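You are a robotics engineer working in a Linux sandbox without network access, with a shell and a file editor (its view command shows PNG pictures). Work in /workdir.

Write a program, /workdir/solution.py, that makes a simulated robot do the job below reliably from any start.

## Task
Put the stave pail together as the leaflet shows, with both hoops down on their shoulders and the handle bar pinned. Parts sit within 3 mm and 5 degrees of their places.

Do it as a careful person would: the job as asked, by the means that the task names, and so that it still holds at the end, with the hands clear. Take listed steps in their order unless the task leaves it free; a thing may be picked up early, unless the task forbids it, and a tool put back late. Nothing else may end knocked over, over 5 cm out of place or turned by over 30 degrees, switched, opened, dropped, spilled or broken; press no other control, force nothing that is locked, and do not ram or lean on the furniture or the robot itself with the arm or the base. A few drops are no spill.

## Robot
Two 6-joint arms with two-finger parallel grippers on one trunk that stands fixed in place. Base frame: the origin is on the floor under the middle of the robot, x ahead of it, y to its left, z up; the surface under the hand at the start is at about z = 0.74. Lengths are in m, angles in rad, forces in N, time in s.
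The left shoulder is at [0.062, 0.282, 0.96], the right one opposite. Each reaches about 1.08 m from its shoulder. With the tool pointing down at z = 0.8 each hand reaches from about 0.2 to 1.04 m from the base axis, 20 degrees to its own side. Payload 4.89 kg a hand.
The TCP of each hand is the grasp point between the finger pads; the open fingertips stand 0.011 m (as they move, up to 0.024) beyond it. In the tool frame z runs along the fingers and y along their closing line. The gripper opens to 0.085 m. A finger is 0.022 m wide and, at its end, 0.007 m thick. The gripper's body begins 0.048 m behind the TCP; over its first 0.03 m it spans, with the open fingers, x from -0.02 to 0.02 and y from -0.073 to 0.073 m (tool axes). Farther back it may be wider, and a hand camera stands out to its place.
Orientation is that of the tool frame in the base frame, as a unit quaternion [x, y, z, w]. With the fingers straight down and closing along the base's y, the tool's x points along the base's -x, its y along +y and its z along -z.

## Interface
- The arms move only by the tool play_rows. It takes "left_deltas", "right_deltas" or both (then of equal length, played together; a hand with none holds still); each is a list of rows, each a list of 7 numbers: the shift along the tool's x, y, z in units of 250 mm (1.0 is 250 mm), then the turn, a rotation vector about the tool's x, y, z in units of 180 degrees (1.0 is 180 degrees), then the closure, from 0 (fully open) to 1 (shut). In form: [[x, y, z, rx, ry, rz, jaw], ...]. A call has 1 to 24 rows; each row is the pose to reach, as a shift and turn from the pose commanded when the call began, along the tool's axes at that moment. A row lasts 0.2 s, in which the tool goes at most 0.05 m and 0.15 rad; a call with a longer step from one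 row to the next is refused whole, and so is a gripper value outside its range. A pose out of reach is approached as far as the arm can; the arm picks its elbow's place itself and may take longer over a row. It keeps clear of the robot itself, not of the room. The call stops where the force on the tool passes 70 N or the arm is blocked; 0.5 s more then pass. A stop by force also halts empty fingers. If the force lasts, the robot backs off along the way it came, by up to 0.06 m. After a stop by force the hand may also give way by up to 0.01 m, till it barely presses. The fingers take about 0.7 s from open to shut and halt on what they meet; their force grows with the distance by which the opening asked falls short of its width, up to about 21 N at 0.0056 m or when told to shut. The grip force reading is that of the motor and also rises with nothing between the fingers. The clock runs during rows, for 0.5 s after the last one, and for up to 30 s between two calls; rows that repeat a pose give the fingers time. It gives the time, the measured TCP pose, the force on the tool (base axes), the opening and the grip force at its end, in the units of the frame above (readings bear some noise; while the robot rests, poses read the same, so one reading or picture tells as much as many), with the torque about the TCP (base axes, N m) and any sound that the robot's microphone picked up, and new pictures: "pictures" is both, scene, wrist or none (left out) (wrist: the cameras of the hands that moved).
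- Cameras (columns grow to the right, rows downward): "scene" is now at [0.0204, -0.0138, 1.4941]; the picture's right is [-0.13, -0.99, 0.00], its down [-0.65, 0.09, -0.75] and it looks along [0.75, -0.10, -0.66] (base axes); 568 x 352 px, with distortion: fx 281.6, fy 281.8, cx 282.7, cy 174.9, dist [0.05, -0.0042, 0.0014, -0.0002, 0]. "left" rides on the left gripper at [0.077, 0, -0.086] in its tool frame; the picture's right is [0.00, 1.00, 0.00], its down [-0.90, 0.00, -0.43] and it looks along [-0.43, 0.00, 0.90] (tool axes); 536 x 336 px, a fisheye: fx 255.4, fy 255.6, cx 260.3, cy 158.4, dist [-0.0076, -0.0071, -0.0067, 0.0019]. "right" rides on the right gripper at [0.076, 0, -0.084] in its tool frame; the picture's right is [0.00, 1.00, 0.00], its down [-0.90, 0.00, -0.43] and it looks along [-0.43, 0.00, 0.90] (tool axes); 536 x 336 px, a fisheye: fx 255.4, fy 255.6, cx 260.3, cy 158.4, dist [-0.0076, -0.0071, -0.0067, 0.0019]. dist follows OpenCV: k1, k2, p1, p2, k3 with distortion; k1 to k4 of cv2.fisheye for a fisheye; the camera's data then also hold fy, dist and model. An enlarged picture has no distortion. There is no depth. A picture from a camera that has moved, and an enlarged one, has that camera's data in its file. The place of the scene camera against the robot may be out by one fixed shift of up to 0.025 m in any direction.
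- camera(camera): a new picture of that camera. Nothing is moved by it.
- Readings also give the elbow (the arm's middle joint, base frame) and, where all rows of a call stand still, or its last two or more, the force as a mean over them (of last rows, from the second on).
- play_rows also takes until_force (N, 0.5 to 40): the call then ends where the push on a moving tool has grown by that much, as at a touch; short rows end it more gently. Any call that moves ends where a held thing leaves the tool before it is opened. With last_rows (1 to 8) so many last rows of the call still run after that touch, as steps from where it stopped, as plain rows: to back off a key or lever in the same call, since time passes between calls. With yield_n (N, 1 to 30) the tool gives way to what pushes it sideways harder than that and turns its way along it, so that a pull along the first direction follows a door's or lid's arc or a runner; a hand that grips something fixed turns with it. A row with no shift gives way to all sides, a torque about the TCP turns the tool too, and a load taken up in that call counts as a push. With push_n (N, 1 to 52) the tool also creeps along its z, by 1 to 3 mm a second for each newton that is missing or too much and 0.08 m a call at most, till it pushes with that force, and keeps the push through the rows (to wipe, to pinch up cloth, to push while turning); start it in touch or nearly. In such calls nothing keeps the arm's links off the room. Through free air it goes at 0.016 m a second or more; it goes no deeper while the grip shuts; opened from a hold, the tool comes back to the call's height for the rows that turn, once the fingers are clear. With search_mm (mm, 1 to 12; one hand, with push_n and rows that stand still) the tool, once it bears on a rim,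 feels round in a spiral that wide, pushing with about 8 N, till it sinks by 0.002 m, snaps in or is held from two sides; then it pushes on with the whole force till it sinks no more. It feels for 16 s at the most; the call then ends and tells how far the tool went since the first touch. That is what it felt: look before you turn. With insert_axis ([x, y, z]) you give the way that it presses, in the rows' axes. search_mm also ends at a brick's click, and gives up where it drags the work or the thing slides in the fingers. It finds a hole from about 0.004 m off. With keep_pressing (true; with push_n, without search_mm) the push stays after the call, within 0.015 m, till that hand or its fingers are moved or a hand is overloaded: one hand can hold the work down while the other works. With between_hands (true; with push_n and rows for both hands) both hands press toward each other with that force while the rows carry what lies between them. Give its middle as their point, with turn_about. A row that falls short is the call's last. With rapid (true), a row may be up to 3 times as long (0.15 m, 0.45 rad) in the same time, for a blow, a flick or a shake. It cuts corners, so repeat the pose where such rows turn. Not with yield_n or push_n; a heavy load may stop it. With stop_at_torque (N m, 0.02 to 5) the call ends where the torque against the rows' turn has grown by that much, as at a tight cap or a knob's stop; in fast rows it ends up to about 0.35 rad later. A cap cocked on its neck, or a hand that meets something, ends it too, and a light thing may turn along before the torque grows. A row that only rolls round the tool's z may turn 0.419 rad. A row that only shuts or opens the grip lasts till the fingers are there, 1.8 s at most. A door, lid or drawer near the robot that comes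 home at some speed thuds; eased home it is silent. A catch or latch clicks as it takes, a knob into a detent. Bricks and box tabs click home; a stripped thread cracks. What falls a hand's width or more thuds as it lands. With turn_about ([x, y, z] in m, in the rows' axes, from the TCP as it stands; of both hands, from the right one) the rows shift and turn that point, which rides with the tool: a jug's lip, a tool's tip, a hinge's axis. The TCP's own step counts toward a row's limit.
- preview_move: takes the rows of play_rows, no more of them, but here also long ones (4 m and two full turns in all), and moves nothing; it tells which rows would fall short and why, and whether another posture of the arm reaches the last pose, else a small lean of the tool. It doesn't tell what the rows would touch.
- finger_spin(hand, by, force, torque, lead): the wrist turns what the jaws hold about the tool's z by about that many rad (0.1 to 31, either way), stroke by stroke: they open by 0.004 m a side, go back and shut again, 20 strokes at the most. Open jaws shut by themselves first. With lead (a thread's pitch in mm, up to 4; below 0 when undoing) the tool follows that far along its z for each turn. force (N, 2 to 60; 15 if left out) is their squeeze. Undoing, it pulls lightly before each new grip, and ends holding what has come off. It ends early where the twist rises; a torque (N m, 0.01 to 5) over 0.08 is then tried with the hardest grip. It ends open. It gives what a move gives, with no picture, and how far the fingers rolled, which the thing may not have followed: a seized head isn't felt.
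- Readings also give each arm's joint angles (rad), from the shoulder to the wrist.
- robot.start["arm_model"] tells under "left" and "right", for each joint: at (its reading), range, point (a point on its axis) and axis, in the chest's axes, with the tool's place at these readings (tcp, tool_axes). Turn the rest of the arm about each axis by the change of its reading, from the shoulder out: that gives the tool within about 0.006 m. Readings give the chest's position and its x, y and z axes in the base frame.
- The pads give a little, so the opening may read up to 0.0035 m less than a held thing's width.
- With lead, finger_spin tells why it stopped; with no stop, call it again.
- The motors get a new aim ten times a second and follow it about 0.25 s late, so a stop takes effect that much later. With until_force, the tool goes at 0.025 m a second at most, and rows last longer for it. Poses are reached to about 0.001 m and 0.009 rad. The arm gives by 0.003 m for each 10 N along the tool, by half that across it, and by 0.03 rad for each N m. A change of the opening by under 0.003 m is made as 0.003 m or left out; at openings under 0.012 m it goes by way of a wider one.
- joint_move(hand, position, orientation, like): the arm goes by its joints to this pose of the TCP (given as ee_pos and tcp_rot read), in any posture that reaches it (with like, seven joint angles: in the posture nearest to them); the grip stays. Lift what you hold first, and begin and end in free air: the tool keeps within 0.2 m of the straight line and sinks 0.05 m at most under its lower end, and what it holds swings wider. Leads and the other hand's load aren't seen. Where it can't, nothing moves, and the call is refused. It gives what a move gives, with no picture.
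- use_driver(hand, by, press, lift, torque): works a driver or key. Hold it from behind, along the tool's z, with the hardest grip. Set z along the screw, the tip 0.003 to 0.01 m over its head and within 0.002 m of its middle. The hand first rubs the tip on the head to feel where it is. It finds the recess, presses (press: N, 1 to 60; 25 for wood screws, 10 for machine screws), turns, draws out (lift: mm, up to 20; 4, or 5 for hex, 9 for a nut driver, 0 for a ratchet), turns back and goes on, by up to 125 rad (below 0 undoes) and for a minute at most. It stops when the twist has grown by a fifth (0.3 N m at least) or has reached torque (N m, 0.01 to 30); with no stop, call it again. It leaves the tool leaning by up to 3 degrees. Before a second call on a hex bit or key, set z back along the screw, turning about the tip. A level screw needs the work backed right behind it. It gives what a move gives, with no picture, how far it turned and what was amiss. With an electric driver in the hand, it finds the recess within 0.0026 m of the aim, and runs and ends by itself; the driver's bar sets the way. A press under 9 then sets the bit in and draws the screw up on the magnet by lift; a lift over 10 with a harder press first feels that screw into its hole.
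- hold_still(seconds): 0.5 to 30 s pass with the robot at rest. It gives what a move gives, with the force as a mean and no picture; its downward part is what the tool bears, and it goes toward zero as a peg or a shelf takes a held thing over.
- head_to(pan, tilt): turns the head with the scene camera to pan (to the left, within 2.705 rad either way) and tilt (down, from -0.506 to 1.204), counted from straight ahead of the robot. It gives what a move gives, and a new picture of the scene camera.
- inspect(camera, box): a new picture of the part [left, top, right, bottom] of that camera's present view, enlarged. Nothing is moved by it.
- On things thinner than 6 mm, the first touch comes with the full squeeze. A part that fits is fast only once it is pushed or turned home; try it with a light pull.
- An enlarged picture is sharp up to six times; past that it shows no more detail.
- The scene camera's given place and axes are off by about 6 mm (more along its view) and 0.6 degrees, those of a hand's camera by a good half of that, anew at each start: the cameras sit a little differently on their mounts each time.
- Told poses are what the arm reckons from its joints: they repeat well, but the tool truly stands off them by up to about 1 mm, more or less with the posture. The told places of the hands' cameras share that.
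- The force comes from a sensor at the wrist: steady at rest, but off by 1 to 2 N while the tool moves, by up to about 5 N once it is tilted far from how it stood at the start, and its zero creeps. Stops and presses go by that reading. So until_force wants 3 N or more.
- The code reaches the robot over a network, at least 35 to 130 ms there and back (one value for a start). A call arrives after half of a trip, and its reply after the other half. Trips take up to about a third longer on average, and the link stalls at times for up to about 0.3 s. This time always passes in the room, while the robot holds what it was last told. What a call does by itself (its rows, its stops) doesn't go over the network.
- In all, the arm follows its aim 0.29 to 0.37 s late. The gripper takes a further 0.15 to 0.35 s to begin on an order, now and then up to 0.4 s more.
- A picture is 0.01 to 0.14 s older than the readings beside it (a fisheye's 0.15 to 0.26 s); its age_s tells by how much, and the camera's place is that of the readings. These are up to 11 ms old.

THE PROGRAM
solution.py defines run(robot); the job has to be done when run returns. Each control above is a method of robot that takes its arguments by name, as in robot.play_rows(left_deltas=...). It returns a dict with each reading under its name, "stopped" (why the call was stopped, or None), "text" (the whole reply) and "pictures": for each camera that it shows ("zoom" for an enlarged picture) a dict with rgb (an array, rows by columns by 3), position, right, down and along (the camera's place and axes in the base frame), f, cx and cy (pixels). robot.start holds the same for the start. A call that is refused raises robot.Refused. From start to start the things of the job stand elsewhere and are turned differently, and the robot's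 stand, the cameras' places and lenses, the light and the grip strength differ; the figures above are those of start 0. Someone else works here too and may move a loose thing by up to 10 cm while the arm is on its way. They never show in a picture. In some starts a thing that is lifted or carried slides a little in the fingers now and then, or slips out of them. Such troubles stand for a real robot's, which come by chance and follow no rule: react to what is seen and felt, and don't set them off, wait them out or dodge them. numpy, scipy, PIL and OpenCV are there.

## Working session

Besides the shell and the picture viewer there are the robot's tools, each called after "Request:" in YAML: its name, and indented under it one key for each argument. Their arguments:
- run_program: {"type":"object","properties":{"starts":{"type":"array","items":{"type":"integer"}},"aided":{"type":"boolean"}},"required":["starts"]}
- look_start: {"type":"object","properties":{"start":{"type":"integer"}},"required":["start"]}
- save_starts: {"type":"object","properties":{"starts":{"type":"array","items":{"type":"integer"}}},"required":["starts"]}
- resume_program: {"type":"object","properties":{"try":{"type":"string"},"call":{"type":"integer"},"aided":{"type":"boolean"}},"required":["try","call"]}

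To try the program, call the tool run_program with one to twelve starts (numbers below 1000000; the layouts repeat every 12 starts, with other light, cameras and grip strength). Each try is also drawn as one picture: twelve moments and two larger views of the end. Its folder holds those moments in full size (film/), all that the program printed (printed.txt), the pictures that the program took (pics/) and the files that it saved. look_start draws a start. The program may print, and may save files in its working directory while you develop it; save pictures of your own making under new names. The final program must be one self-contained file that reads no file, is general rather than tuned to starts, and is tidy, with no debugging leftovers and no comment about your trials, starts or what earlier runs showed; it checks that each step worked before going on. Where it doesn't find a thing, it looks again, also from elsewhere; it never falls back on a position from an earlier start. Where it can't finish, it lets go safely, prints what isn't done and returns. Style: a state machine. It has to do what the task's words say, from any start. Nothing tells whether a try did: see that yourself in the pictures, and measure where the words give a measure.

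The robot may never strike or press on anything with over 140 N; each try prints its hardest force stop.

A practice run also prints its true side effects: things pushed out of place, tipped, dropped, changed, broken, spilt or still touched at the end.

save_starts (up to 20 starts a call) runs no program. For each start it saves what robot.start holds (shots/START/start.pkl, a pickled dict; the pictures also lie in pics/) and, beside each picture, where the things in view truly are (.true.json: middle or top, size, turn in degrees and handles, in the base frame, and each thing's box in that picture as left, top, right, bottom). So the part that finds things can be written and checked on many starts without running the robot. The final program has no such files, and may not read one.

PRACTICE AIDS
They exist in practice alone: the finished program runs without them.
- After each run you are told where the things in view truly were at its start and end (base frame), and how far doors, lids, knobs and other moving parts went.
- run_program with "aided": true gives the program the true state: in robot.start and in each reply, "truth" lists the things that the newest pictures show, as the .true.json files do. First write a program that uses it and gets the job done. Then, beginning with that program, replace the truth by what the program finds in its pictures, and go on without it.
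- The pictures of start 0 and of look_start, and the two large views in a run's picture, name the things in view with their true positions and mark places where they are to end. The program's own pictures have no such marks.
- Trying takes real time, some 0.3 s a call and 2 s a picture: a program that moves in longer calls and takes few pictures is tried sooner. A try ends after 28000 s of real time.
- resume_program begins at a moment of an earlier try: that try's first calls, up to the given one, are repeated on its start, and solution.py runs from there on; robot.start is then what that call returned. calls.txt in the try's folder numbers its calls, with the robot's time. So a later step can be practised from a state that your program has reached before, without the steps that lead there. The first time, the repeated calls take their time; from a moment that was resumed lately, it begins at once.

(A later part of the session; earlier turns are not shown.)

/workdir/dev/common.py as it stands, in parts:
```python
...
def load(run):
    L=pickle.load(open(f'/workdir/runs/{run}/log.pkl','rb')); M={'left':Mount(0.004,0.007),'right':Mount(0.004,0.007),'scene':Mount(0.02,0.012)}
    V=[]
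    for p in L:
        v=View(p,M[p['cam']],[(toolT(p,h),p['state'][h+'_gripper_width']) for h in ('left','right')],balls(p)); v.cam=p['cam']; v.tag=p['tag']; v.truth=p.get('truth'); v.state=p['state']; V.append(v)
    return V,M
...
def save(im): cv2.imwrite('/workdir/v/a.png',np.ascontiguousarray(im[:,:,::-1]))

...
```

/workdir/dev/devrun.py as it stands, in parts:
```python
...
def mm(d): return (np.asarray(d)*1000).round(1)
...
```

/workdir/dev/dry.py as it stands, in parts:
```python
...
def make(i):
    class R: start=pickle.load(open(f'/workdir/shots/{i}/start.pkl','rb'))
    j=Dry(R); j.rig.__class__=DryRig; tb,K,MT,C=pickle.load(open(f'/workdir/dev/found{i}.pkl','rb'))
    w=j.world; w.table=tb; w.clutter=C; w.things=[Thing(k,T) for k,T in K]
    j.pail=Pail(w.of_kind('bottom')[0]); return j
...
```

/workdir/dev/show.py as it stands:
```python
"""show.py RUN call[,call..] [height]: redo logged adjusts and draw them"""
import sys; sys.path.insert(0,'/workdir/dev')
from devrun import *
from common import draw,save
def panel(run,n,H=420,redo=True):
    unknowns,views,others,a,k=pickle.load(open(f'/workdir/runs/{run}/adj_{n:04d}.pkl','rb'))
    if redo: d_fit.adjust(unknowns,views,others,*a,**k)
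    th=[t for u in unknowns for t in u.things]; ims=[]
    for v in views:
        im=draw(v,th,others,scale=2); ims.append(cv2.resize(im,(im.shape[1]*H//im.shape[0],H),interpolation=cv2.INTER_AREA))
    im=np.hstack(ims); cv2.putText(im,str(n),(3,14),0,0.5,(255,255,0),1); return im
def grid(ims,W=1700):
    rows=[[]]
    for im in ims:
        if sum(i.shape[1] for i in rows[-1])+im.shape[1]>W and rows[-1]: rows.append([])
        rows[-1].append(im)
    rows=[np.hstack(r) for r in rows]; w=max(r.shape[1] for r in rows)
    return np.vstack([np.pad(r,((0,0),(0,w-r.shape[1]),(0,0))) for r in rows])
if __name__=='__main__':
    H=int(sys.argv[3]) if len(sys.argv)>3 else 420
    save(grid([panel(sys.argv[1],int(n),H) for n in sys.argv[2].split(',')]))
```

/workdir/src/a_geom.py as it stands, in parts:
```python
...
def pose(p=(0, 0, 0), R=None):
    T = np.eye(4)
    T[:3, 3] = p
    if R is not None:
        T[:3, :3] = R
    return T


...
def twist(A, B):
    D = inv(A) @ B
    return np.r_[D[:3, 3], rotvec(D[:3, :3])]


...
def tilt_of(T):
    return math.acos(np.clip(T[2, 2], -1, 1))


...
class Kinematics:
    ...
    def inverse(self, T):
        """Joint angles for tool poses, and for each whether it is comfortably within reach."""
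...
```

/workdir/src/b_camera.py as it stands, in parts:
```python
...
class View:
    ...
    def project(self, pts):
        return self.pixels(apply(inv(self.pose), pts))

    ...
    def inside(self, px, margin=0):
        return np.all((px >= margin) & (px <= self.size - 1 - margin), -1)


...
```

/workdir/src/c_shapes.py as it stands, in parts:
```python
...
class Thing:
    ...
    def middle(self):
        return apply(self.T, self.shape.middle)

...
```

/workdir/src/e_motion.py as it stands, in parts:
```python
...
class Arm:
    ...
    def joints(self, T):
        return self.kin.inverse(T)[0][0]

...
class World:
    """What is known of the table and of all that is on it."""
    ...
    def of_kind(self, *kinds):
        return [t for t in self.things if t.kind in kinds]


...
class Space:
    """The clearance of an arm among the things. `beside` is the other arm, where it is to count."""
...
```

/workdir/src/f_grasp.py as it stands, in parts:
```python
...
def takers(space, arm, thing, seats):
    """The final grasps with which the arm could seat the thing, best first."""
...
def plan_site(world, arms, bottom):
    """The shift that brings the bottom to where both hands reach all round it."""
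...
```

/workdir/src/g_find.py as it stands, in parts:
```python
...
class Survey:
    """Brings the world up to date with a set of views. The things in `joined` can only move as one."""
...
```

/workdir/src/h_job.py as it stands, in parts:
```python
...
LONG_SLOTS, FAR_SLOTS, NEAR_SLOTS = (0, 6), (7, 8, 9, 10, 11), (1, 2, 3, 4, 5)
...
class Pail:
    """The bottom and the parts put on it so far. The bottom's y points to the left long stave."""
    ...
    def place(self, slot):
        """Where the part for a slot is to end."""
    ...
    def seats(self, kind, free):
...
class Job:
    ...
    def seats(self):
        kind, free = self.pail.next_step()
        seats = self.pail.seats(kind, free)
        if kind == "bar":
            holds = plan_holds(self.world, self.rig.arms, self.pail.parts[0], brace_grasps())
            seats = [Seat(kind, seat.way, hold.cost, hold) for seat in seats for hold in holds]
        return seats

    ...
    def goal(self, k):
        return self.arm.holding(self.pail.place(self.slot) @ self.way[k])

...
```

```bash
cd /workdir; cat dev/dry.py; cat dev/dryall; ls shots | head -50; sed -n 200,315p src/c_shapes.py
```

```text
"""dry.py layouts: planning only, on the found worlds, with a teleporting robot"""
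import sys,traceback; sys.path.insert(0,'/workdir/dev')
from common import *
import h_job; from h_job import *
def no_adjust(unknowns,*a,**k):
    for u in unknowns:
        for t in u.things: t.score=1
h_job.adjust=no_adjust
class DryRig(Rig):
    time=0
    def play(s,arm,poses,**k):
        assert arm.reaches(poses[-1]) or print('      unreachable',poses[-1][:3,3]) is None
        s.time+=0.2*len(poses)+0.7
        arm.T=poses[-1]; arm.balls=arm_balls(arm.kin.forward(arm.joints(arm.T))[1])[0]
        if arm.opening>0: arm.width=arm.opening
        if arm.load: arm.load.T=arm.T@arm.grip
    def zoom(s,*a,**k): return []
class Dry(Job):
    def grasp(s,arm,thing,grasp): s.rig.slide(arm,thing.T@grasp.T); arm.opening=0; arm.width=grasp.width; arm.load,arm.grip=thing,inv(grasp.T)
    def survey(s):
        t=s.plan.thing; t.T=shifted(t.T,s.plan.shift); s.world.things.append(t); return s.clear_site
    def inspect(s): s.setbacks=0; return s.choose
    def report(s): pass
    def measure_pail(s,views): pass
    def measure_load(s,*a,**k): pass
    def confirm(s,*a,**k): return True
def make(i):
    class R: start=pickle.load(open(f'/workdir/shots/{i}/start.pkl','rb'))
    j=Dry(R); j.rig.__class__=DryRig; tb,K,MT,C=pickle.load(open(f'/workdir/dev/found{i}.pkl','rb'))
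    w=j.world; w.table=tb; w.clutter=C; w.things=[Thing(k,T) for k,T in K]
    j.pail=Pail(w.of_kind('bottom')[0]); return j
if __name__=='__main__':
  for i in map(int,sys.argv[1].split(',')):
    j=make(i); st=j.clear_site; out=['']; t0=time.time()
    try:
        while st:
            n=st.__name__; t=time.time(); st=st()
            if n in('choose','clear_site') and st.__name__=='pick': p=j.plan; out.append(f"{p.arm.side[0].upper()}{p.thing.kind[0]}{p.cost:.1f}")
            elif n not in('clear_site','pick','carry','inspect','choose','finish','set_stave','lay_hoop','thread_bar','set_pin'): out[-1]+='/'+n[:4]
            if time.time()-t>8: out[-1]+=f'({n} {time.time()-t:.0f}s)'
    except Trouble as e: out.append(f'!! {n}: {e}'); pickle.dump((j.world.things and [(t.kind,t.T) for t in j.world.things],{k:j.world.things.index(v) for k,v in j.pail.parts.items()}),open(f'/tmp/stuck{i}.pkl','wb'))
    print(i,' '.join(out),f'cpu {time.time()-t0:.0f} motion {j.rig.time:.0f}',flush=True)
#!/bin/bash
cd /workdir/dev; export OMP_NUM_THREADS=1 OPENBLAS_NUM_THREADS=1
python dry.py 0,1,2,3,4,5 > /tmp/d1.txt 2>&1 &  python dry.py 6,7,8,9,10,11 > /tmp/d2.txt 2>&1; wait; cat /tmp/d1.txt /tmp/d2.txt
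0
1
10
11
2
3
4
5
6
7
8
9
    disc = lambda r: polygon(r, 16)
    top = PIN_SHAFT + PIN_HEAD
    return Shape([layers((disc(1.9 * MM), 0), (disc(PIN_R), 4 * MM), (disc(PIN_R), PIN_SHAFT)),
                  layers((disc(PIN_HEAD_R), PIN_SHAFT), (disc(PIN_HEAD_R), top - 2.5 * MM), (disc(4.7 * MM), top))],
                 step=2 * MM)


def rack_shape():
    length, width, floor, top, outer, inner, rail = RACK
    x = (-length, length)
    rails = [cuboid(x, (y - rail, y + rail), (floor, top)) for y in (-outer, -inner, inner, outer)]
    return Shape([cuboid(x, (-width, width), (0, floor))] + rails, step=5 * MM)


def leaflet_shape():
    """x from the front edge to the back; only the printed sheet has edges."""
    width, depth, height, foot = LEAFLET
    corners = [np.array([x, y, z]) for x, z in ((0, 0.003), (depth, height)) for y in (-width / 2, width / 2)]
    shape = Shape([corners + [c + [0.004, 0, -0.003] for c in corners] + list(cuboid((foot,), (-width / 2, width / 2), (0,)))],
                  step=7 * MM, edges=False)
    face = unit([-height, 0, depth])
    for i, j in ((0, 1), (1, 3), (3, 2), (2, 0)):
        shape.add_line(corners[i], corners[j], face, 0.1 * np.cross(face, unit(corners[j] - corners[i])) - face, 1.0, 8 * MM)
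    return shape


def part_shapes():
    shapes = {kind: stave_shape(kind) for kind in STAVE_LENGTH}
    shapes.update({kind: hoop_shape(kind) for kind in HOOPS})
    block = Shape([cuboid((-BLOCK[0], BLOCK[0]), (-BLOCK[0], BLOCK[0]), (0, BLOCK[1]))])
    shapes.update(bottom=bottom_shape(), bar=bar_shape(), pin=pin_shape(), rack=rack_shape(), block=block,
                  leaflet=leaflet_shape())
    return shapes


SHAPES = part_shapes()


class Thing:
    def __init__(self, kind, T, shape=None):
        self.kind, self.T, self.shape = kind, T, shape or SHAPES[kind]
        self.score = self.visible = 0.0
        self.misses = []

    @property
    def middle(self):
        return apply(self.T, self.shape.middle)

    @property
    def skin(self):
        return apply(self.T, self.shape.skin)

    def at(self, T):
        return Thing(self.kind, T, self.shape)


# -------------------------------------------------------- shape of the robot

OPEN = 85 * MM


def fingertip(width):
    """How far the fingertips stand beyond the TCP at this opening."""
    return math.sqrt((57.5 * MM) ** 2 - (min(width, OPEN) / 2 - 5.5 * MM) ** 2) - 33 * MM


def gripper_boxes(width):
    """Rows of (x0, x1, y0, y1, z0, z1) in the tool frame, for y >= 0; the pad comes first."""
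    h, tip = width / 2 / MM, fingertip(width) / MM
    return MM * np.array([
        (-11, 11, h, h + 7, tip - 38, tip),
        (-7.5, 7.5, h + 6, h + 13.5, tip - 40, tip - 5),
        (-13.5, 13.5, h + 1, h + 18, tip - 50, tip - 38),
        (-14, 14, h + 1, h + 31, tip - 60, tip - 44),
        (-19.5, 19.5, h / 2, h + 14, -90, tip - 56),
        (-14, 14, h, min(h + 41, 75), tip - 76, tip - 58),
        (-14, 14, 0, 62 + 0.3 * h, -100, tip - 74),
        (-19.5, 19.5, 0, 42, -100, -48),
        (-40, 40, 0, 42, -205, -88),
        (-57, -35, 0, 17, -127, -78),
        (35, 103, 0, 17, -130, -78)])


def gripper_corners(width, grow=0.0):
    """The corners of the gripper's boxes, both halves."""
    boxes = gripper_boxes(width) + grow * np.array([-1, 1] * 3)
    half = np.stack([boxes[:, [x, y, z]] for x in (0, 1) for y in (2, 3) for z in (4, 5)], 1)
    return np.vstack([half, half * [1, -1, 1]])


@functools.lru_cache(maxsize=None)
def gripper_skin(millimetres):
    hulls = [ConvexHull(corners) for corners in gripper_corners(millimetres * MM)]
    return thinned(np.vstack([hull_skin(hull, 7 * MM) for hull in hulls]), 4 * MM)


def gripper_gaps(local, width):
    """Distances from points in the tool frame to the gripper, negative inside it."""
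    boxes = gripper_boxes(width)
    p = np.stack([local[..., 0], np.abs(local[..., 1]), local[..., 2]], -1)[..., None, :]
    d = np.maximum(boxes[:, 0::2] - p, p - boxes[:, 1::2])
    return (np.sqrt((np.maximum(d, 0) ** 2).sum(-1)) + np.minimum(d.max(-1), 0)).min(-1)


TRUNK, TRUNK_RADIUS = np.outer(np.arange(0.6, 1.6, 0.12), EZ), 0.15
BALL_RADII = np.array([0.065] * 6 + [0.068] * 2 + [0.048] * 7 + [0.058] * 5)


def arm_balls(links):
    """Centres of the balls that cover an arm, for rows of link points."""
    shoulder, elbow, first, second, third = np.moveaxis(links, -2, 0)
    inward = second - first
    row = lambda a, b, ts: [a + t * (b - a) for t in ts]
    return np.stack(row(shoulder + inward, elbow + inward, np.linspace(0, 1, 6)) + [elbow + inward / 2]
                    + row(elbow, first, np.arange(8) / 8) + row(first, second, (0, 0.5))
                    + row(second, third, (0, 0.5, 1)), -2)
```

```bash
cd /workdir; sed -n 1,167p src/a_geom.py | sed -n 85,167p; head -c 600 runs/030_start25/calls.txt; cat > dev/t30.py <<'E'
import sys; sys.path.insert(0,'/workdir/dev')
from devrun import *
for n in (208,214,219,223,228,233,296,301,305,310,315):
    job,name=pickle.load(open(f'/workdir/runs/030_start25/ck_{n:04d}.pkl','rb'))
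    a=job.arm
    if name=='set_stave' or job.way is not None and a.load:
        q,ok=a.kin.inverse(a.T)
        print(n,name,a.side,a.T[:3,3],'q',q[0].round(2),ok, 'off0',mm(twist(job.goal(0),a.T)),'grip',mm(twist(np.eye(4),a.grip))[:3], [np.round(a.joints(job.goal(k)),2)[2] for k in range(3)])
E
python dev/t30.py
```

```text
def yaw_of(T):
    return math.atan2(T[1, 0], T[0, 0])


def tilt_of(T):
    return math.acos(np.clip(T[2, 2], -1, 1))


def wrap(a, period=2 * math.pi):
    return (a + period / 2) % period - period / 2


def lattice(rectangle, step):
    """Points in x and y that fill a rectangle, given by its least and greatest corner."""
    return np.mgrid[tuple(slice(low, high, step) for low, high in np.transpose(rectangle))].reshape(2, -1).T


def axis_turns(axis, angles):
    return Rotation.from_rotvec(np.outer(angles, axis)).as_matrix()


# -------------------------------------------------------------- kinematics

class Kinematics:
    """Closed-form model of one arm; the right arm is the left one's mirror image."""

    JOINTS = [0, 1, 3, 4, 5, 6]

    def __init__(self, model, chest):
        point = np.array(model["point"])[self.JOINTS]
        axis = np.array(model["axis"])[self.JOINTS]
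        side = axis[1]
        flat = lambda v: np.linalg.norm(v - side * (v @ side))
        self.chest = chest
        self.sign = math.copysign(1.0, point[0, 1])
        self.mirror = np.array([1.0, self.sign, 1.0])
        self.base = np.r_[point[0, :2], point[1, 2]] * self.mirror
        self.upper = flat(point[2] - point[1])
        self.fore = flat(point[3] - point[2])
        self.offset = abs((point[4] - point[0]) @ side)
        self.knuckle = (point[5] - point[4]) @ axis[4] * self.sign
        self.hand = abs((np.array(model["tcp"]) - point[4]) @ axis[5])
        self.limits = np.array(model["range"])[self.JOINTS]

    def forward(self, q):
        """Tool poses and link points (shoulder, elbow, three wrist joints) for rows of joint angles."""
        q = np.atleast_2d(q)
        swing = axis_turns(EZ, -q[:, 0])
        ex, ey = swing[:, :, 0], swing[:, :, 1]
        up = lambda a: ex * np.sin(a)[:, None] + EZ * np.cos(a)[:, None]
        pitch = q[:, 1] + q[:, 2] - q[:, 3]
        R = swing @ axis_turns(EY, pitch) @ axis_turns(EX, q[:, 4] - math.pi / 2) @ axis_turns(EZ, q[:, 5]) @ DOWN
        elbow = self.base + self.upper * up(q[:, 1])
        wrist1 = elbow + self.fore * up(q[:, 1] + q[:, 2])
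        wrist2 = wrist1 - self.offset * ey
        wrist3 = wrist2 + self.knuckle * up(pitch + math.pi / 2)
        T = np.tile(np.eye(4), (len(q), 1, 1))
        T[:, :3, 3] = (wrist3 + self.hand * R[:, :, 2]) * self.mirror
        T[:, :3, :3] = R * np.outer(self.mirror, self.mirror)
        links = np.stack([np.broadcast_to(self.base, elbow.shape), elbow, wrist1, wrist2, wrist3], 1)
        return self.chest @ T, apply(self.chest, links * self.mirror)

    def inverse(self, T):
        """Joint angles for tool poses, and for each whether it is comfortably within reach."""
        T = inv(self.chest) @ np.reshape(T, (-1, 4, 4))
        R = T[:, :3, :3] * np.outer(self.mirror, self.mirror)
        w = T[:, :3, 3] * self.mirror - self.hand * R[:, :, 2] - self.base
        rho = np.maximum(np.hypot(w[:, 0], w[:, 1]), self.offset + 1e-6)
        psi = np.arctan2(w[:, 1], w[:, 0]) + np.arcsin(self.offset / rho)
        local = axis_turns(EZ, -psi) @ R
        z = local[:, :, 2]
        q5 = np.arccos(np.clip(-z[:, 1], -1, 1))
        pitch = np.arctan2(-z[:, 0], -z[:, 2])
        roll = axis_turns(EX, math.pi / 2 - q5) @ axis_turns(EY, -pitch) @ local @ DOWN
        out = np.sqrt(rho ** 2 - self.offset ** 2) - self.knuckle * np.cos(pitch)
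        up = w[:, 2] + self.knuckle * np.sin(pitch)
        bend = (out ** 2 + up ** 2 - self.upper ** 2 - self.fore ** 2) / (2 * self.upper * self.fore)
        q3 = np.arccos(np.clip(bend, -1, 1))
        q2 = np.arctan2(out, up) - np.arctan2(self.fore * np.sin(q3), self.upper + self.fore * np.cos(q3))
        q = np.column_stack([-psi, q2, q3, q2 + q3 - pitch, q5, np.arctan2(roll[:, 1, 0], roll[:, 0, 0])])
        ok = np.all((q > self.limits[:, 0] + 0.06) & (q < self.limits[:, 1] - 0.06), 1)
        return q, ok & (q3 > 0.25) & (np.sin(q5) > 0.3)
1 1.1 s head_to
2 1.2 s camera
3 4.0 s play_rows
4 5.8 s play_rows
5 5.9 s camera
6 8.3 s play_rows
7 8.4 s camera
8 10.4 s play_rows
9 10.5 s camera
10 12.6 s play_rows
11 12.6 s camera
12 14.5 s play_rows
13 14.5 s camera
14 17.4 s play_rows
15 17.5 s camera
16 22.8 s play_rows
17 22.9 s camera
18 26.6 s play_rows
19 28.3 s play_rows
20 28.3 s camera
21 30.8 s play_rows
22 30.9 s camera
23 32.8 s play_rows
24 32.8 s camera
25 35.3 s play_rows
26 35.3 s camera
27 37.4 s play_rows
28 37.5 s camera
29 40.4 s play_rows
30 40.4 s camera
31 45.8 s play_rows
32 45.9 s camera
33 46.9 s play_rows
34 208 carry left [ 0.7012 -0.0614  0.8872] q [ 0.48  0.84  1.03  1.87  1.57 -0.05] [ True] off0 [ 152.9 -127.8   15.4   10.2    4.8  580. ] grip [  7.3  -5.  117.6] [np.float64(0.68), np.float64(0.7), np.float64(0.73)]
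214 set_stave left [0.8922 0.0859 0.8976] q [ 0.23  1.18  0.34  1.53  1.58 -0.26] [ True] off0 [ 0.3  0.1  0.2 -3.6  2.1 -2.5] grip [  6.5  -4.4 116.1] [np.float64(0.34), np.float64(0.38), np.float64(0.43)]
219 carry left [0.8939 0.0862 0.8979] q [ 0.23  1.19  0.32  1.52  1.58 -0.23] [ True] off0 [ -1.3   1.3   4.3 -27.   -6.2  -9.8] grip [  5.8  -1.7 120.5] [np.float64(0.29), np.float64(0.34), np.float64(0.39)]
223 carry left [0.8917 0.0865 0.9026] q [ 0.23  1.2   0.3   1.49  1.56 -0.25] [ True] off0 [  1.1   0.2  -4.7  16.8   9.9 -22.4] grip [  6.6  -4.5 116.2] [np.float64(0.34), np.float64(0.38), np.float64(0.43)]
228 set_stave left [0.8926 0.0862 0.8978] q [ 0.23  1.18  0.35  1.54  1.57 -0.27] [ True] off0 [ 0.   0.7  0.2  0.8 -1.6  1.9] grip [  6.6  -4.  116.3] [np.float64(0.35), np.float64(0.39), np.float64(0.44)]
233 recover left [0.8923 0.0858 0.8978] q [ 0.23  1.18  0.36  1.54  1.57 -0.26] [ True] off0 [  0.4  -0.4   4.1 -29.2 -13.7   5.7] grip [  5.4  -0.9 120.3] [np.float64(0.26), np.float64(0.32), np.float64(0.37)]
296 set_stave left [0.8944 0.0842 0.9047] q [ 0.24  1.19  0.31  1.52  1.58 -0.25] [ True] off0 [-0.7 -0.6  0.7 -2.7  7.1 -7.4] grip [  9.8  -5.  123.5] [np.float64(0.34), np.float64(0.38), np.float64(0.43)]
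301 carry left [0.8928 0.0871 0.9059] q [ 0.23  1.17  0.35  1.54  1.58 -0.25] [ True] off0 [  2.4   0.5   4.  -24.3  -3.   20.4] grip [  9.3  -2.6 128.2] [np.float64(0.28), np.float64(0.33), np.float64(0.39)]
305 carry left [0.894  0.0859 0.9093] q [ 0.23  1.18  0.31  1.51  1.56 -0.24] [ True] off0 [ -0.    1.1  -3.7  19.    6.3 -29.8] grip [ 10.1  -4.8 123.7] [np.float64(0.35), np.float64(0.4), np.float64(0.44)]
310 set_stave left [0.8941 0.0842 0.9055] q [ 0.23  1.17  0.34  1.54  1.57 -0.26] [ True] off0 [-0.8 -0.6  0.2  0.6 -1.2 -2.6] grip [ 10.   -4.7 123.8] [np.float64(0.35), np.float64(0.39), np.float64(0.44)]
315 carry left [0.8945 0.0861 0.9051] q [ 0.23  1.17  0.35  1.54  1.58 -0.26] [ True] off0 [ -0.1   0.5   4.7 -21.4  -8.5  28.4] grip [  9.7  -2.5 128.1] [np.float64(0.29), np.float64(0.34), np.float64(0.4)]
```

```bash
cd /workdir; cat > dev/t31.py <<'E'
import sys; sys.path.insert(0,'/workdir/dev')
from dry import *
for i in range(12):
    j=make(i); b=j.pail.bottom; arms=j.rig.arms
    lf=j.world.of_kind('leaflet')
    print(i,b.middle.round(3),[round(float(np.linalg.norm((b.middle-a.base)[:2])),3) for a in arms],arms[0].base.round(3),plan_site(j.world,arms,b).round(3), lf and lf[0].T[:2,3].round(3), [r.T[:2,3].round(3) for r in j.world.of_kind('rack')], j.world.table.round(2).tolist())
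j=make(1); arms=j.rig.arms
for y in (0,0.04,0.08):
  for x in (0.78,0.80,0.82,0.84,0.86):
    row=[]
    for yaw in (0,0.25):
        w=World(); b=Thing('bottom',pose([x,y,0.74],rot(yaw*EZ))); p=Pail(b); w.things=[b]
        for s in LONG_SLOTS: p.parts[s]=Thing('long',p.place(s))
        out=[]
        for slot in FAR_SLOTS:
            p.parts={**{s:Thing('long',p.place(s)) for s in LONG_SLOTS},**{s:Thing('short',p.place(s)) for s in FAR_SLOTS if s!=slot}}
            w.things=[b,*p.parts.values()]; sp=Space(w); th=Thing('short',np.eye(4))
            c=[ (takers(sp,a,th,p.seats('short',[slot])) or [(99,)])[0][0] for a in arms]
            out.append('/'.join('--' if v>90 else f'{v:.1f}' for v in c))
        row.append(' '.join(out))
    print(x,y,round(float(np.linalg.norm((b.middle-arms[1].base)[:2])),3),' | '.join(row),flush=True)
E
OMP_NUM_THREADS=1 python dev/t31.py
```

```text
0 [0.66  0.021 0.754] [0.72, 0.745] [0.06 0.42 0.96] [-0.  0.  0.] [0.877 0.011] [array([0.722, 0.257]), array([ 0.721, -0.215])] [[0.42, -0.62], [1.1, 0.68]]
1 [0.834 0.037 0.754] [0.864, 0.899] [0.06 0.42 0.96] [-0.039 -0.023  0.   ] [1.032 0.077] [array([ 0.871, -0.216]), array([0.853, 0.24 ])] [[0.56, -0.62], [1.25, 0.67]]
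2 [0.682 0.1   0.754] [0.699, 0.811] [0.06 0.42 0.96] [-0.  0.  0.] [0.931 0.113] [array([0.779, 0.341]), array([ 0.771, -0.165])] [[0.46, -0.57], [1.16, 0.72]]
3 [0.76  0.071 0.754] [0.782, 0.855] [0.06 0.42 0.96] [-0.  0.  0.] [0.985 0.129] [array([0.811, 0.351]), array([ 0.821, -0.165])] [[0.51, -0.57], [1.2, 0.72]]
4 [ 0.753 -0.016  0.754] [0.818, 0.802] [0.06 0.42 0.96] [-0.  0.  0.] [ 0.973 -0.02 ] [array([0.822, 0.205]), array([ 0.822, -0.266])] [[0.52, -0.66], [1.2, 0.62]]
5 [0.707 0.024 0.754] [0.758, 0.785] [0.06 0.42 0.96] [-0.  0.  0.] [0.878 0.042] [array([ 0.721, -0.216]), array([0.699, 0.262])] [[0.41, -0.62], [1.1, 0.66]]
6 [0.66  0.043 0.754] [0.709, 0.758] [0.06 0.42 0.96] [-0.  0.  0.] [0.939 0.013] [array([0.77 , 0.255]), array([ 0.771, -0.216])] [[0.46, -0.62], [1.16, 0.68]]
7 [0.814 0.014 0.754] [0.857, 0.87] [0.06 0.42 0.96] [-0.  0.  0.] [0.977 0.047] [array([ 0.823, -0.216]), array([0.799, 0.246])] [[0.5, -0.62], [1.21, 0.68]]
8 [0.674 0.077 0.754] [0.703, 0.79] [0.06 0.42 0.96] [-0.  0.  0.] [0.937 0.068] [array([ 0.771, -0.164]), array([0.771, 0.307])] [[0.46, -0.58], [1.16, 0.73]]
9 [0.76  0.069 0.754] [0.783, 0.854] [0.06 0.42 0.96] [-0.  0.  0.] [0.963 0.068] [array([ 0.821, -0.167]), array([0.861, 0.327])] [[0.51, -0.57], [1.2, 0.72]]
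10 [0.69  0.018 0.754] [0.747, 0.767] [0.06 0.42 0.96] [-0.  0.  0.] [0.932 0.015] [array([ 0.773, -0.21 ]), array([0.771, 0.256])] [[0.46, -0.62], [1.16, 0.67]]
11 [0.71  0.07  0.754] [0.738, 0.814] [0.06 0.42 0.96] [-0.  0.  0.] [0.913 0.07 ] [array([ 0.771, -0.166]), array([0.771, 0.306])] [[0.46, -0.57], [1.16, 0.73]]
0.78 0 0.834 --/2.0 --/1.5 2.1/2.1 1.5/-- 2.0/-- | --/2.0 3.3/2.0 2.0/3.1 1.4/-- 2.0/--
0.8 0 0.851 --/2.0 --/2.0 2.6/2.6 2.0/-- 2.0/-- | --/2.1 --/2.0 2.0/-- 1.4/-- 2.0/--
0.82 0 0.868 --/2.0 --/2.0 3.1/3.1 2.0/-- 2.0/-- | --/-- --/2.4 2.5/-- 2.0/-- 2.0/--
0.84 0 0.886 --/2.6 --/2.0 --/-- 2.0/-- 2.6/-- | --/-- --/-- 2.6/-- 2.0/-- 2.0/--
0.86 0 0.904 --/-- --/3.0 --/-- 2.9/-- --/-- | --/-- --/-- 3.0/-- 2.0/-- 2.6/--
0.78 0.04 0.855 2.6/2.0 --/2.0 2.0/2.6 1.4/-- 2.0/-- | --/2.0 2.5/2.0 1.6/-- 1.4/-- 1.1/--
0.8 0.04 0.871 --/2.0 --/2.0 2.2/2.9 1.6/-- 2.0/-- | --/2.7 5.5/2.3 2.0/-- 1.4/-- 2.0/--
0.82 0.04 0.889 --/2.6 --/2.0 2.7/-- 2.0/-- 2.0/-- | --/-- --/-- 2.0/-- 1.5/-- 2.0/--
0.84 0.04 0.906 --/-- --/2.6 --/-- 2.0/-- 2.0/-- | --/-- --/-- 2.6/-- 2.0/-- 2.0/--
0.86 0.04 0.923 --/-- --/-- --/-- 2.2/-- --/-- | --/-- --/-- 2.6/-- 2.0/-- 2.1/--
0.78 0.08 0.877 2.0/2.0 1.8/2.0 1.5/2.8 1.4/-- 1.1/-- | 2.2/-- 1.7/2.3 1.5/-- 1.4/-- 0.8/--
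0.8 0.08 0.893 2.5/2.6 --/2.0 2.0/-- 1.4/-- 2.0/-- | --/-- 2.7/-- 1.7/-- 1.4/-- 1.2/--
0.82 0.08 0.91 --/-- --/2.5 2.5/-- 1.8/-- 2.0/-- | --/-- --/-- 2.0/-- 1.4/-- 2.0/--
0.84 0.08 0.927 --/-- --/-- 3.0/-- 2.0/-- 2.0/-- | --/-- --/-- 2.2/-- 1.7/-- 2.0/--
0.86 0.08 0.944 --/-- --/-- --/-- 2.0/-- 2.3/-- | --/-- --/-- 2.6/-- 2.0/-- 2.0/--
```

```bash
cd /workdir; ls runs/030_start25/survey_*; cat > dev/t32.py <<'E'
import sys; sys.path.insert(0,'/workdir/dev')
from devrun import *
from show import *
w,views,joined=pickle.load(open(sorted(glob.glob('/workdir/runs/030_start25/survey_*'))[0],'rb'))
s=Survey(w,views,joined)
orig=s.admit
def admit(finds,least=SEEN):
    n=len(w.things); orig(finds,least)
    for t in sorted(finds,key=lambda t:-t.score):
        if t.kind in STAVE_LENGTH and (t.score>0.3 or np.linalg.norm(t.middle-[1.043,-0.244,0.8])<0.05): print('   ',t.kind,t.middle.round(3),round(tilt_of(t.T),2),round(t.score,2),round(t.visible),t in w.things)
s.admit=admit
for step in (s.drop_gone,s.find_furniture,s.calibrate,s.find_standing_staves,s.calibrate,s.find_rings,s.find_lying_staves,s.find_small_things,s.find_pin,s.find_leaning_staves,s.calibrate,s.review,s.note_clutter):
    print(step.__name__); step()
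print([(t.kind,t.middle.round(3).tolist(),round(t.score,2)) for t in w.things if t.kind=='short'])
c=np.array([1.043,-0.244,0.8])
ims=[]
for v in views:
    px=v.project(c[None])[0]
    if v.inside(px[None])[0]:
        im=np.pad(v.rgb,((50,50),(50,50),(0,0)))[int(px[1]):int(px[1])+100,int(px[0]):int(px[0])+100]
        ims.append(cv2.resize(im,None,fx=2,fy=2))
while len(ims)%6: ims.append(0*ims[0])
from PIL import Image
Image.fromarray(np.vstack([np.hstack(ims[k:k+6]) for k in range(0,len(ims),6)])).save('/workdir/v/a.png')
job,name=pickle.load(open('/workdir/runs/030_start25/ck_0102.pkl','rb'))
print(name,job.pail.bottom.middle,plan_site(job.world,job.rig.arms,job.pail.bottom),len(job.world.clutter))
E
OMP_NUM_THREADS=1 python dev/t32.py
```

```text
runs/030_start25/survey_0034.pkl
runs/030_start25/survey_0097.pkl
runs/030_start25/survey_0274.pkl
runs/030_start25/survey_0374.pkl
runs/030_start25/survey_0444.pkl
runs/030_start25/survey_0506.pkl
runs/030_start25/survey_0696.pkl
runs/030_start25/survey_0941.pkl
runs/030_start25/survey_0978.pkl
runs/030_start25/survey_1015.pkl
runs/030_start25/survey_1052.pkl
runs/030_start25/survey_1089.pkl
drop_gone
find_furniture
calibrate
find_standing_staves
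    short [ 0.979 -0.345  0.8  ] 0.0 0.85 725 True
    short [0.587 0.105 0.801] 0.0 0.84 524 True
    long [ 0.718 -0.133  0.829] 0.0 0.79 1372 True
    short [0.698 0.123 0.801] 0.0 0.76 866 True
    short [ 0.967 -0.105  0.799] 0.0 0.76 974 True
    short [ 0.785 -0.147  0.8  ] 0.0 0.75 945 True
    short [0.704 0.041 0.8  ] 0.0 0.72 832 True
    short [0.956 0.423 0.801] 0.0 0.72 924 True
    short [ 0.695 -0.056  0.8  ] 0.0 0.7 782 True
    short [0.887 0.415 0.802] 0.0 0.69 890 True
calibrate
find_rings
find_lying_staves
    long [0.764 0.194 0.762] 1.72 0.72 1347 True
    long [0.764 0.194 0.762] 1.72 0.72 1342 False
    long [ 0.925 -0.215  0.74 ] 1.55 0.68 286 False
    short [ 0.924 -0.191  0.741] 1.58 0.65 339 False
    short [0.751 0.189 0.759] 1.78 0.65 756 False
    short [0.738 0.182 0.756] 1.78 0.65 709 False
    short [0.789 0.207 0.767] 1.71 0.61 1042 False
    long [ 0.91  -0.218  0.758] 1.56 0.55 756 False
    short [ 0.909 -0.18   0.761] 1.73 0.55 635 True
find_small_things
find_pin
find_leaning_staves
calibrate
review
note_clutter
[('short', [0.979, -0.345, 0.8], np.float64(0.88)), ('short', [0.587, 0.105, 0.8], np.float64(0.84)), ('short', [0.698, 0.123, 0.8], np.float64(0.8)), ('short', [0.967, -0.105, 0.8], np.float64(0.77)), ('short', [0.785, -0.147, 0.8], np.float64(0.77)), ('short', [0.704, 0.041, 0.8], np.float64(0.78)), ('short', [0.957, 0.424, 0.8], np.float64(0.76)), ('short', [0.695, -0.056, 0.8], np.float64(0.77)), ('short', [0.886, 0.414, 0.8], np.float64(0.69)), ('short', [0.91, -0.182, 0.759], np.float64(0.52))]
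draw_bottom [0.9207 0.0046 0.7539] [-0.08  0.    0.  ] 2386
```

View /workdir/v/a.png

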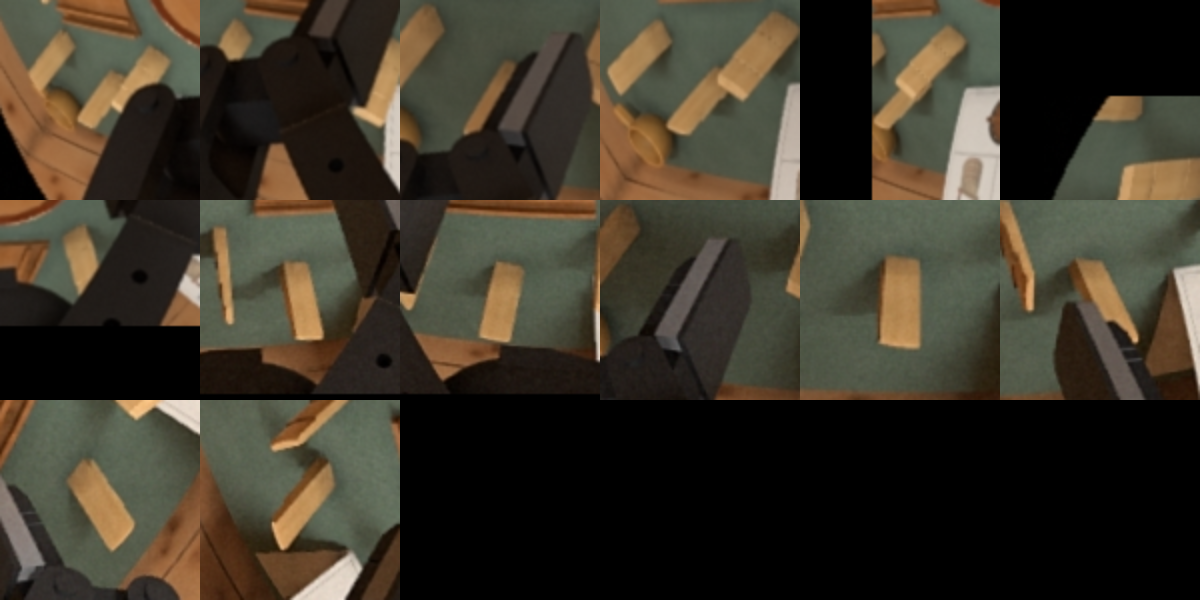

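```bash
cd /workdir; cat src/b_camera.py | sed -n 55,97p; cat src/d_fit.py
```

```text
                t = r / (1 + s * (k[0] + s * (k[1] + s * (k[2] + s * k[3]))))
            c = np.concatenate([n * (np.sin(t) / r)[..., None], np.cos(t)[..., None]], -1)
        else:
            c = np.concatenate([n, np.ones_like(n[..., :1])], -1)
            for _ in range(5 if self.model else 0):
                c[..., :2] += (px - self.pixels(c)) / self.focal
        return unit(c) @ self.pose[:3, :3].T

    def on_plane(self, px, z):
        d, o = self.rays(px), self.pose[:3, 3]
        return o + d * ((z - o[2]) / np.minimum(d[..., 2], -1e-3))[..., None]

    def inside(self, px, margin=0):
        return np.all((px >= margin) & (px <= self.size - 1 - margin), -1)


def tidy(R):
    u, _, vt = np.linalg.svd(R)
    return u @ vt


class Correction:
    """A small unknown error in a camera's told place, and how large it is likely to be."""

    def __init__(self, shift, turn):
        self.T = np.eye(4)
        self.spread = (shift,) * 3 + (turn,) * 3


class Mount(Correction):
    """What all pictures of one camera share."""

    def __init__(self, shift, turn):
        super().__init__(shift, turn)
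        self.table_colour = TABLE_COLOUR


def sample(image, px, mode=cv2.INTER_LINEAR, outside=0):
    flat = np.asarray(px, np.float32).reshape(-1, 2)
    padded = np.zeros((-(-max(len(flat), 1) // 512) * 512, 2), np.float32)
    padded[:len(flat)] = flat
    out = cv2.remap(image, padded.reshape(-1, 512, 2), None, mode, borderValue=(outside,) * 4)
    return out.reshape((-1,) + image.shape[2:])[:len(flat)].reshape(px.shape[:-1] + image.shape[2:])
from c_shapes import *  # dev

# ------------------------------------------------------------------ colours

WOOD, PINE, RED, TABLE = range(4)


def ramp(v, low, high):
    return np.clip((v - low) / (high - low), 0, 1)


def cached(function):
    def lookup(view):
        if function.__name__ not in view.cache:
            view.cache[function.__name__] = function(view)
        return view.cache[function.__name__]
    return lookup


def balanced(view):
    """The picture's red, green and blue with colour cast and brightness set by the green of the table."""
    rgb = cv2.GaussianBlur(view.rgb.astype(np.float32), (0, 0), 0.7)
    if "gain" not in view.cache:
        thin = rgb[::3, ::3].reshape(-1, 3) + 6
        r, g, b = np.log(thin).T
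        green = (r - g < 0.08) & (g > b) & (g > 4.1) & (2 * g - r - b > 0.13)
        if green.mean() > 0.08:
            view.mount.table_colour = np.median(thin[green], 0) - 6
        view.cache["gain"] = (TABLE_COLOUR / view.mount.table_colour).astype(np.float32)
    return cv2.split(rgb * view.cache["gain"])


@cached
def colours(view):
    """Per pixel, from 0 to 255: any wood, pale wood, red, table."""
    r, g, b = balanced(view)
    glare = ramp(cv2.blur(view.rgb[..., 0], (3, 3)).astype(np.float32), 232, 248)
    r = r + glare * np.maximum(g + 0.6 * (g - b) - r, 0)
    wood = ramp((r - b) / (r + b + 20), 0.09, 0.17) * ramp((r - g) / (r + g + 20), -0.01, 0.02)
    hue = (g - b) / np.maximum(r - b, 8)
    pine = wood * ((1 - glare) * ramp(hue - 0.001 * (np.clip(r, 110, 215) - 200), 0.52, 0.58) + glare * ramp(g, 140, 160))
    red = ramp((r - g) / (r + g + 20), 0.14, 0.2) * ramp(hue, 0.27, 0.2)
    table = ramp((g - r) / (r + g + 20), 0.01, 0.04) * ramp((g - b) / (g + b + 20), -0.005, 0.02)
    return (255 * cv2.merge([wood, pine, red, table])).astype(np.uint8)


@cached
def contrast(view):
    """Channels, in sixteenths, in which a part's edge stands out and a shadow's edge hardly does."""
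    r, g, b = balanced(view)
    return (16 * cv2.merge([0.13 * (r + g + b), r - g, 0.8 * (g - b)])).astype(np.int16)


@cached
def unmasked(view):
    """255 where the camera sees past the robot itself and inside its image circle."""
    mask = np.full(view.rgb.shape[:2], 255, np.uint8)
    if view.model == "fisheye":
        lit = (cv2.blur(view.rgb, (3, 3)).max(2) > 14).astype(np.uint8)
        v, u = np.indices(mask.shape)
        rim = np.hypot(u - view.centre[0], v - view.centre[1]) > 0.9 * view.focal[0]
        mask[rim & (cv2.erode(lit, np.ones((7, 7))) == 0)] = 0
    eye, along = view.pose[:3, 3], view.pose[:3, 2]
    solids = [apply(tool, corners) for tool, width in view.hands for corners in gripper_corners(width, 0.7 * MM)]
    for centre, radius in view.balls:
        solids.append(centre + polygon(radius, 12) @ frame(centre - eye, view.pose[:3, 0])[:, :2].T)
    for corners in solids:
        if (unit(corners - eye) @ along).min() > 0.15:
            paint(mask, view, corners, 0)
    return mask


def paint(image, view, corners, value):
    px = np.clip(view.project(corners), -4000, 4000)
    cv2.fillConvexPoly(image, cv2.convexHull(np.round(px * 8).astype(np.int32)), value, shift=3)


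def silhouette(view, things):
    mask = np.zeros(view.rgb.shape[:2], np.uint8)
    for thing in things:
        for piece in thing.shape.pieces:
            paint(mask, view, apply(thing.T, piece), 1)
    return mask


# -------------------------------------------------------------- edge fitting

def hidden_by(things, eye, pts, grow=0.7 * MM):
    hidden = np.zeros(len(pts), bool)
    if len(things) and len(pts):
        sight = unit(pts - eye)
        to = np.array([t.middle for t in things]) - eye
        miss = (to * to).sum(1) - (sight @ to.T) ** 2
        near = miss < np.array([t.shape.radius + grow for t in things]) ** 2
        for k in np.nonzero(near.any(0))[0]:
            rows = np.nonzero(near[:, k] & ~hidden)[0]
            back = inv(things[k].T)
            hidden[rows] = things[k].shape.hides(apply(back, eye), apply(back, pts[rows]), grow)
    return hidden


class Outline:
    """The edge samples of a thing that one view can see."""

    def __init__(self, thing, view, others):
        self.thing, self.view = thing, view
        eye = view.pose[:3, 3]
        local = apply(inv(thing.T), eye)
        e = thing.shape.edges
        sight = unit(local - e[:, :3])
        a, b = (e[:, 6:9] * sight).sum(1), (e[:, 9:12] * sight).sum(1)
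        rim = a * b < 0
        keep = rim | ((e[:, 12] > 0) & (np.maximum(a, b) > 0.2))
        keep &= np.abs((e[:, 3:6] * sight).sum(1)) < 0.97
        e, rim, sight = e[keep], rim[keep], sight[keep]
        world = apply(thing.T, e[:, :3])
        px = view.project(world)
        rows = np.nonzero(view.inside(px, 4) & ((world - eye) @ view.pose[:3, 2] > 0.03))[0]
        if len(rows):
            rows = rows[sample(unmasked(view), px[rows]) > 250]
            rows = rows[~thing.shape.hides(local, e[rows, :3] + 2 * MM * sight[rows], -0.3 * MM)]
            rows = rows[~hidden_by(others, eye, world[rows] + 1.5 * MM * unit(eye - world[rows]))]
        self.edges, self.rim = e[rows], rim[rows]
        self.weight = np.where(self.rim, 1.0, self.edges[:, 12])
        self.scale = np.linalg.norm(thing.middle - eye) / view.focal[0]

    def __len__(self):
        return len(self.edges)

    def locate(self):
        """Pixels, outward normals and the normal shift in pixels per metre in the camera's axes."""
        to_camera = inv(self.view.pose) @ self.thing.T
        R = to_camera[:3, :3]
        c = apply(to_camera, self.edges[:, :3])
        px = self.view.pixels(c[:, None] + 1e-4 * np.vstack([np.zeros(3), np.eye(3)]))
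        slope = (px[:, 1:] - px[:, :1]) * 1e4
        along = unit(np.einsum("nk,nkj->nj", self.edges[:, 3:6] @ R.T, slope))
        normal = along[:, ::-1] * [1, -1]
        rate = np.einsum("nkj,nj->nk", slope, normal)
        sign = np.where((rate * ((self.edges[:, 6:9] + self.edges[:, 9:12]) @ R.T)).sum(1) < 0, -1.0, 1.0)[:, None]
        return c, px[:, 0], normal * sign, rate * sign

    def search(self, reach):
        """Look along each sample's normal for the picture's edge: offset in pixels and how clear it is."""
        c, px, normal, rate = self.locate()
        n = int(np.clip(math.ceil(reach / self.scale), 2, 30))
        line = px[:, None] + np.arange(-n - 2, n + 3)[None, :, None] * normal[:, None]
        side = normal[:, None, ::-1] * [1.0, -1.0]
        image = contrast(self.view)
        profile = (sample(image, line + side) + sample(image, line - side)).astype(np.float32) / 16
        strength = np.linalg.norm(profile[:, 2:] - profile[:, :-2], axis=2) / 4
        free = sample(unmasked(self.view), line) > 250
        strength *= free[:, 2:] & free[:, :-2]
        mid, before, after = strength[:, 1:-1], strength[:, :-2], strength[:, 2:]
        steps = np.arange(-n, n + 1)
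        own = sample(colours(self.view), line[:, 2:-2] - 2.5 * normal[:, None]) / 255
        plausible = np.where(self.rim[:, None], 1 - 0.85 * own[..., TABLE], 1.0)
        merit = np.sqrt(mid) * plausible * ((mid >= before) & (mid > after)) * np.exp(-0.6 * (steps / n) ** 2)
        best = merit.argmax(1)
        rows = np.arange(len(px))
        m, lo, hi = mid[rows, best], before[rows, best], after[rows, best]
        offset = steps[best] + np.clip(0.5 * (lo - hi) / np.minimum(lo - 2 * m + hi, -1e-6), -0.5, 0.5)
        clear = ramp(m, 1.0, 5.0) * plausible[rows, best] * (merit[rows, best] > 0)
        return c, rate, offset, clear

    def equations(self, reach, pivot):
        """Weighted rows for the thing's twist about the pivot and for the camera's twist."""
        c, rate, offset, clear = self.search(reach)
        seen = inv(self.view.pose) @ pivot
        local = rate @ seen[:3, :3]
        J = np.hstack([local, np.cross(apply(inv(seen), c), local), -rate, -np.cross(c, rate)])
        noise = math.hypot(0.7, 0.25 * MM / self.scale)
        return J, offset, 0.25 * clear * self.weight / noise ** 2, max(reach / self.scale / 2.5, 0.8)

    def support(self, slack=1.0):
        """Per sample, from 0 to 1: whether the picture has an edge where the model has it."""
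        tolerance = max(0.9, 0.6 * MM / self.scale)
        _, _, offset, clear = self.search(2.5 * tolerance * self.scale)
        return clear * np.exp(-0.5 * (offset / tolerance / slack) ** 2)


def outlines(thing, views, others=()):
    others = [o for o in others if o is not thing]
    corners = apply(thing.T, thing.shape.sparse[::8])
    found = [Outline(thing, view, others) for view in views if view.inside(view.project(corners)).any()]
    return [o for o in found if len(o) >= 4]


def judge(thing, seen):
    """Share of the visible edges that the pictures bear out."""
    thing.visible = sum(o.weight.sum() for o in seen)
    thing.score = sum(o.support() @ o.weight for o in seen) / (thing.visible + 10)
    return thing.score


def likeness(thing, views, others):
    """A stricter score, for telling similar poses apart; faint inner edges add to it."""
    seen = outlines(thing, views, others)
    return sum((o.support(0.55) - 0.15 * ~o.rim).sum() for o in seen) / (sum(o.rim.sum() for o in seen) + 10)


FREE = (0.02, 0.02, 0.02, 0.3, 0.3, 0.3)
UPRIGHT = (0.02, 0.02, 0.006, 1e-6, 1e-6, 0.3)
FLAT = (0.02, 0.02, 1e-6, 1e-6, 1e-6, 0.3)
FIXED = (1e-6,) * 6
COARSE, FINE = (8, 5, 3, 2, 1.2), (3, 2, 1.2, 1.0)


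class Unknown:
    """The pose of things that move as one: how far it may be off about a pivot, by default in base axes."""

    def __init__(self, things, spread=FREE, pivot=None):
        self.things, self.spread = things, spread
        self.start = self.pivot = pose(things[0].middle) if pivot is None else pivot

    def move(self, d):
        motion = nudged(self.pivot, d) @ inv(self.pivot)
        self.pivot = motion @ self.pivot
        for thing in self.things:
            thing.T = motion @ thing.T


def adjust(unknowns, views, others=(), reaches=COARSE, camera=None):
    """Move things onto their edges in the views. `camera` names a correction of the views to find with them."""
    owner = {thing: i for i, unknown in enumerate(unknowns) for thing in unknown.things}
    solids = list(owner) + [o for o in others if o not in owner]
    fixes = list(dict.fromkeys(getattr(v, camera) for v in views)) if camera else []
    prior = 1 / np.concatenate([item.spread for item in unknowns + fixes] + [(1e-9,) * 6]) ** 2
    seen = {}
    for k, reach in enumerate(reaches):
        if k % 2 == 0:
            seen = {thing: outlines(thing, views, solids) for thing in owner}
        blocks = []
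        for thing, i in owner.items():
            for o in seen[thing]:
                j = len(unknowns) + (fixes.index(getattr(o.view, camera)) if camera else 0)
                blocks.append((np.r_[6 * i:6 * i + 6, 6 * j:6 * j + 6],) + o.equations(reach * MM, unknowns[i].pivot))
        pull = [twist(u.pivot, u.start) for u in unknowns] + [twist(f.T, np.eye(4)) for f in fixes]
        d = robust_step(blocks, prior, np.concatenate(pull + [np.zeros(6)])).reshape(-1, 6)
        for unknown, step in zip(unknowns, d):
            unknown.move(step)
        for fix, step in zip(fixes, d[len(unknowns):]):
            fix.T = nudged(fix.T, step)
    return [judge(thing, seen[thing]) for thing in owner]


def robust_step(blocks, prior, pull):
    """One least-squares step in which outlying edges fade out."""
    d = np.zeros(len(prior))
    for _ in range(4):
        H, g = np.diag(prior), prior * pull
        for columns, J, offset, weight, band in blocks:
            weighted = J.T * (weight / (1 + ((offset - J @ d[columns]) / band) ** 2) ** 2)
            H[np.ix_(columns, columns)] += weighted @ J
            g[columns] += weighted @ offset
        d = np.linalg.solve(H, g)
    return d


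def fit(thing, views, others=(), reaches=COARSE, spread=FREE, pivot=None):
    return adjust([Unknown([thing], spread, pivot)], views, others, reaches)[0]


def fit_lengthwise(thing, views, others, spread, pivot=None):
    """Few edges hold the bar or the pin lengthwise, so it is fitted from several shifts along it."""
    start, axis = thing.T, np.eye(3)[np.argmax(thing.shape.high - thing.shape.low)]
    others = [o for o in others if o is not thing]
    guesses = [thing.at(start @ pose(shift * MM * axis)) for shift in (0, 3, -3, 6, -6, 10, -10)]
    for guess in guesses:
        fit(guess, views, others, FINE, spread, pivot)
    thing.T = max(guesses, key=lambda guess: likeness(guess, views, others) - 4 * gap(guess.T, start)[0]).T
```

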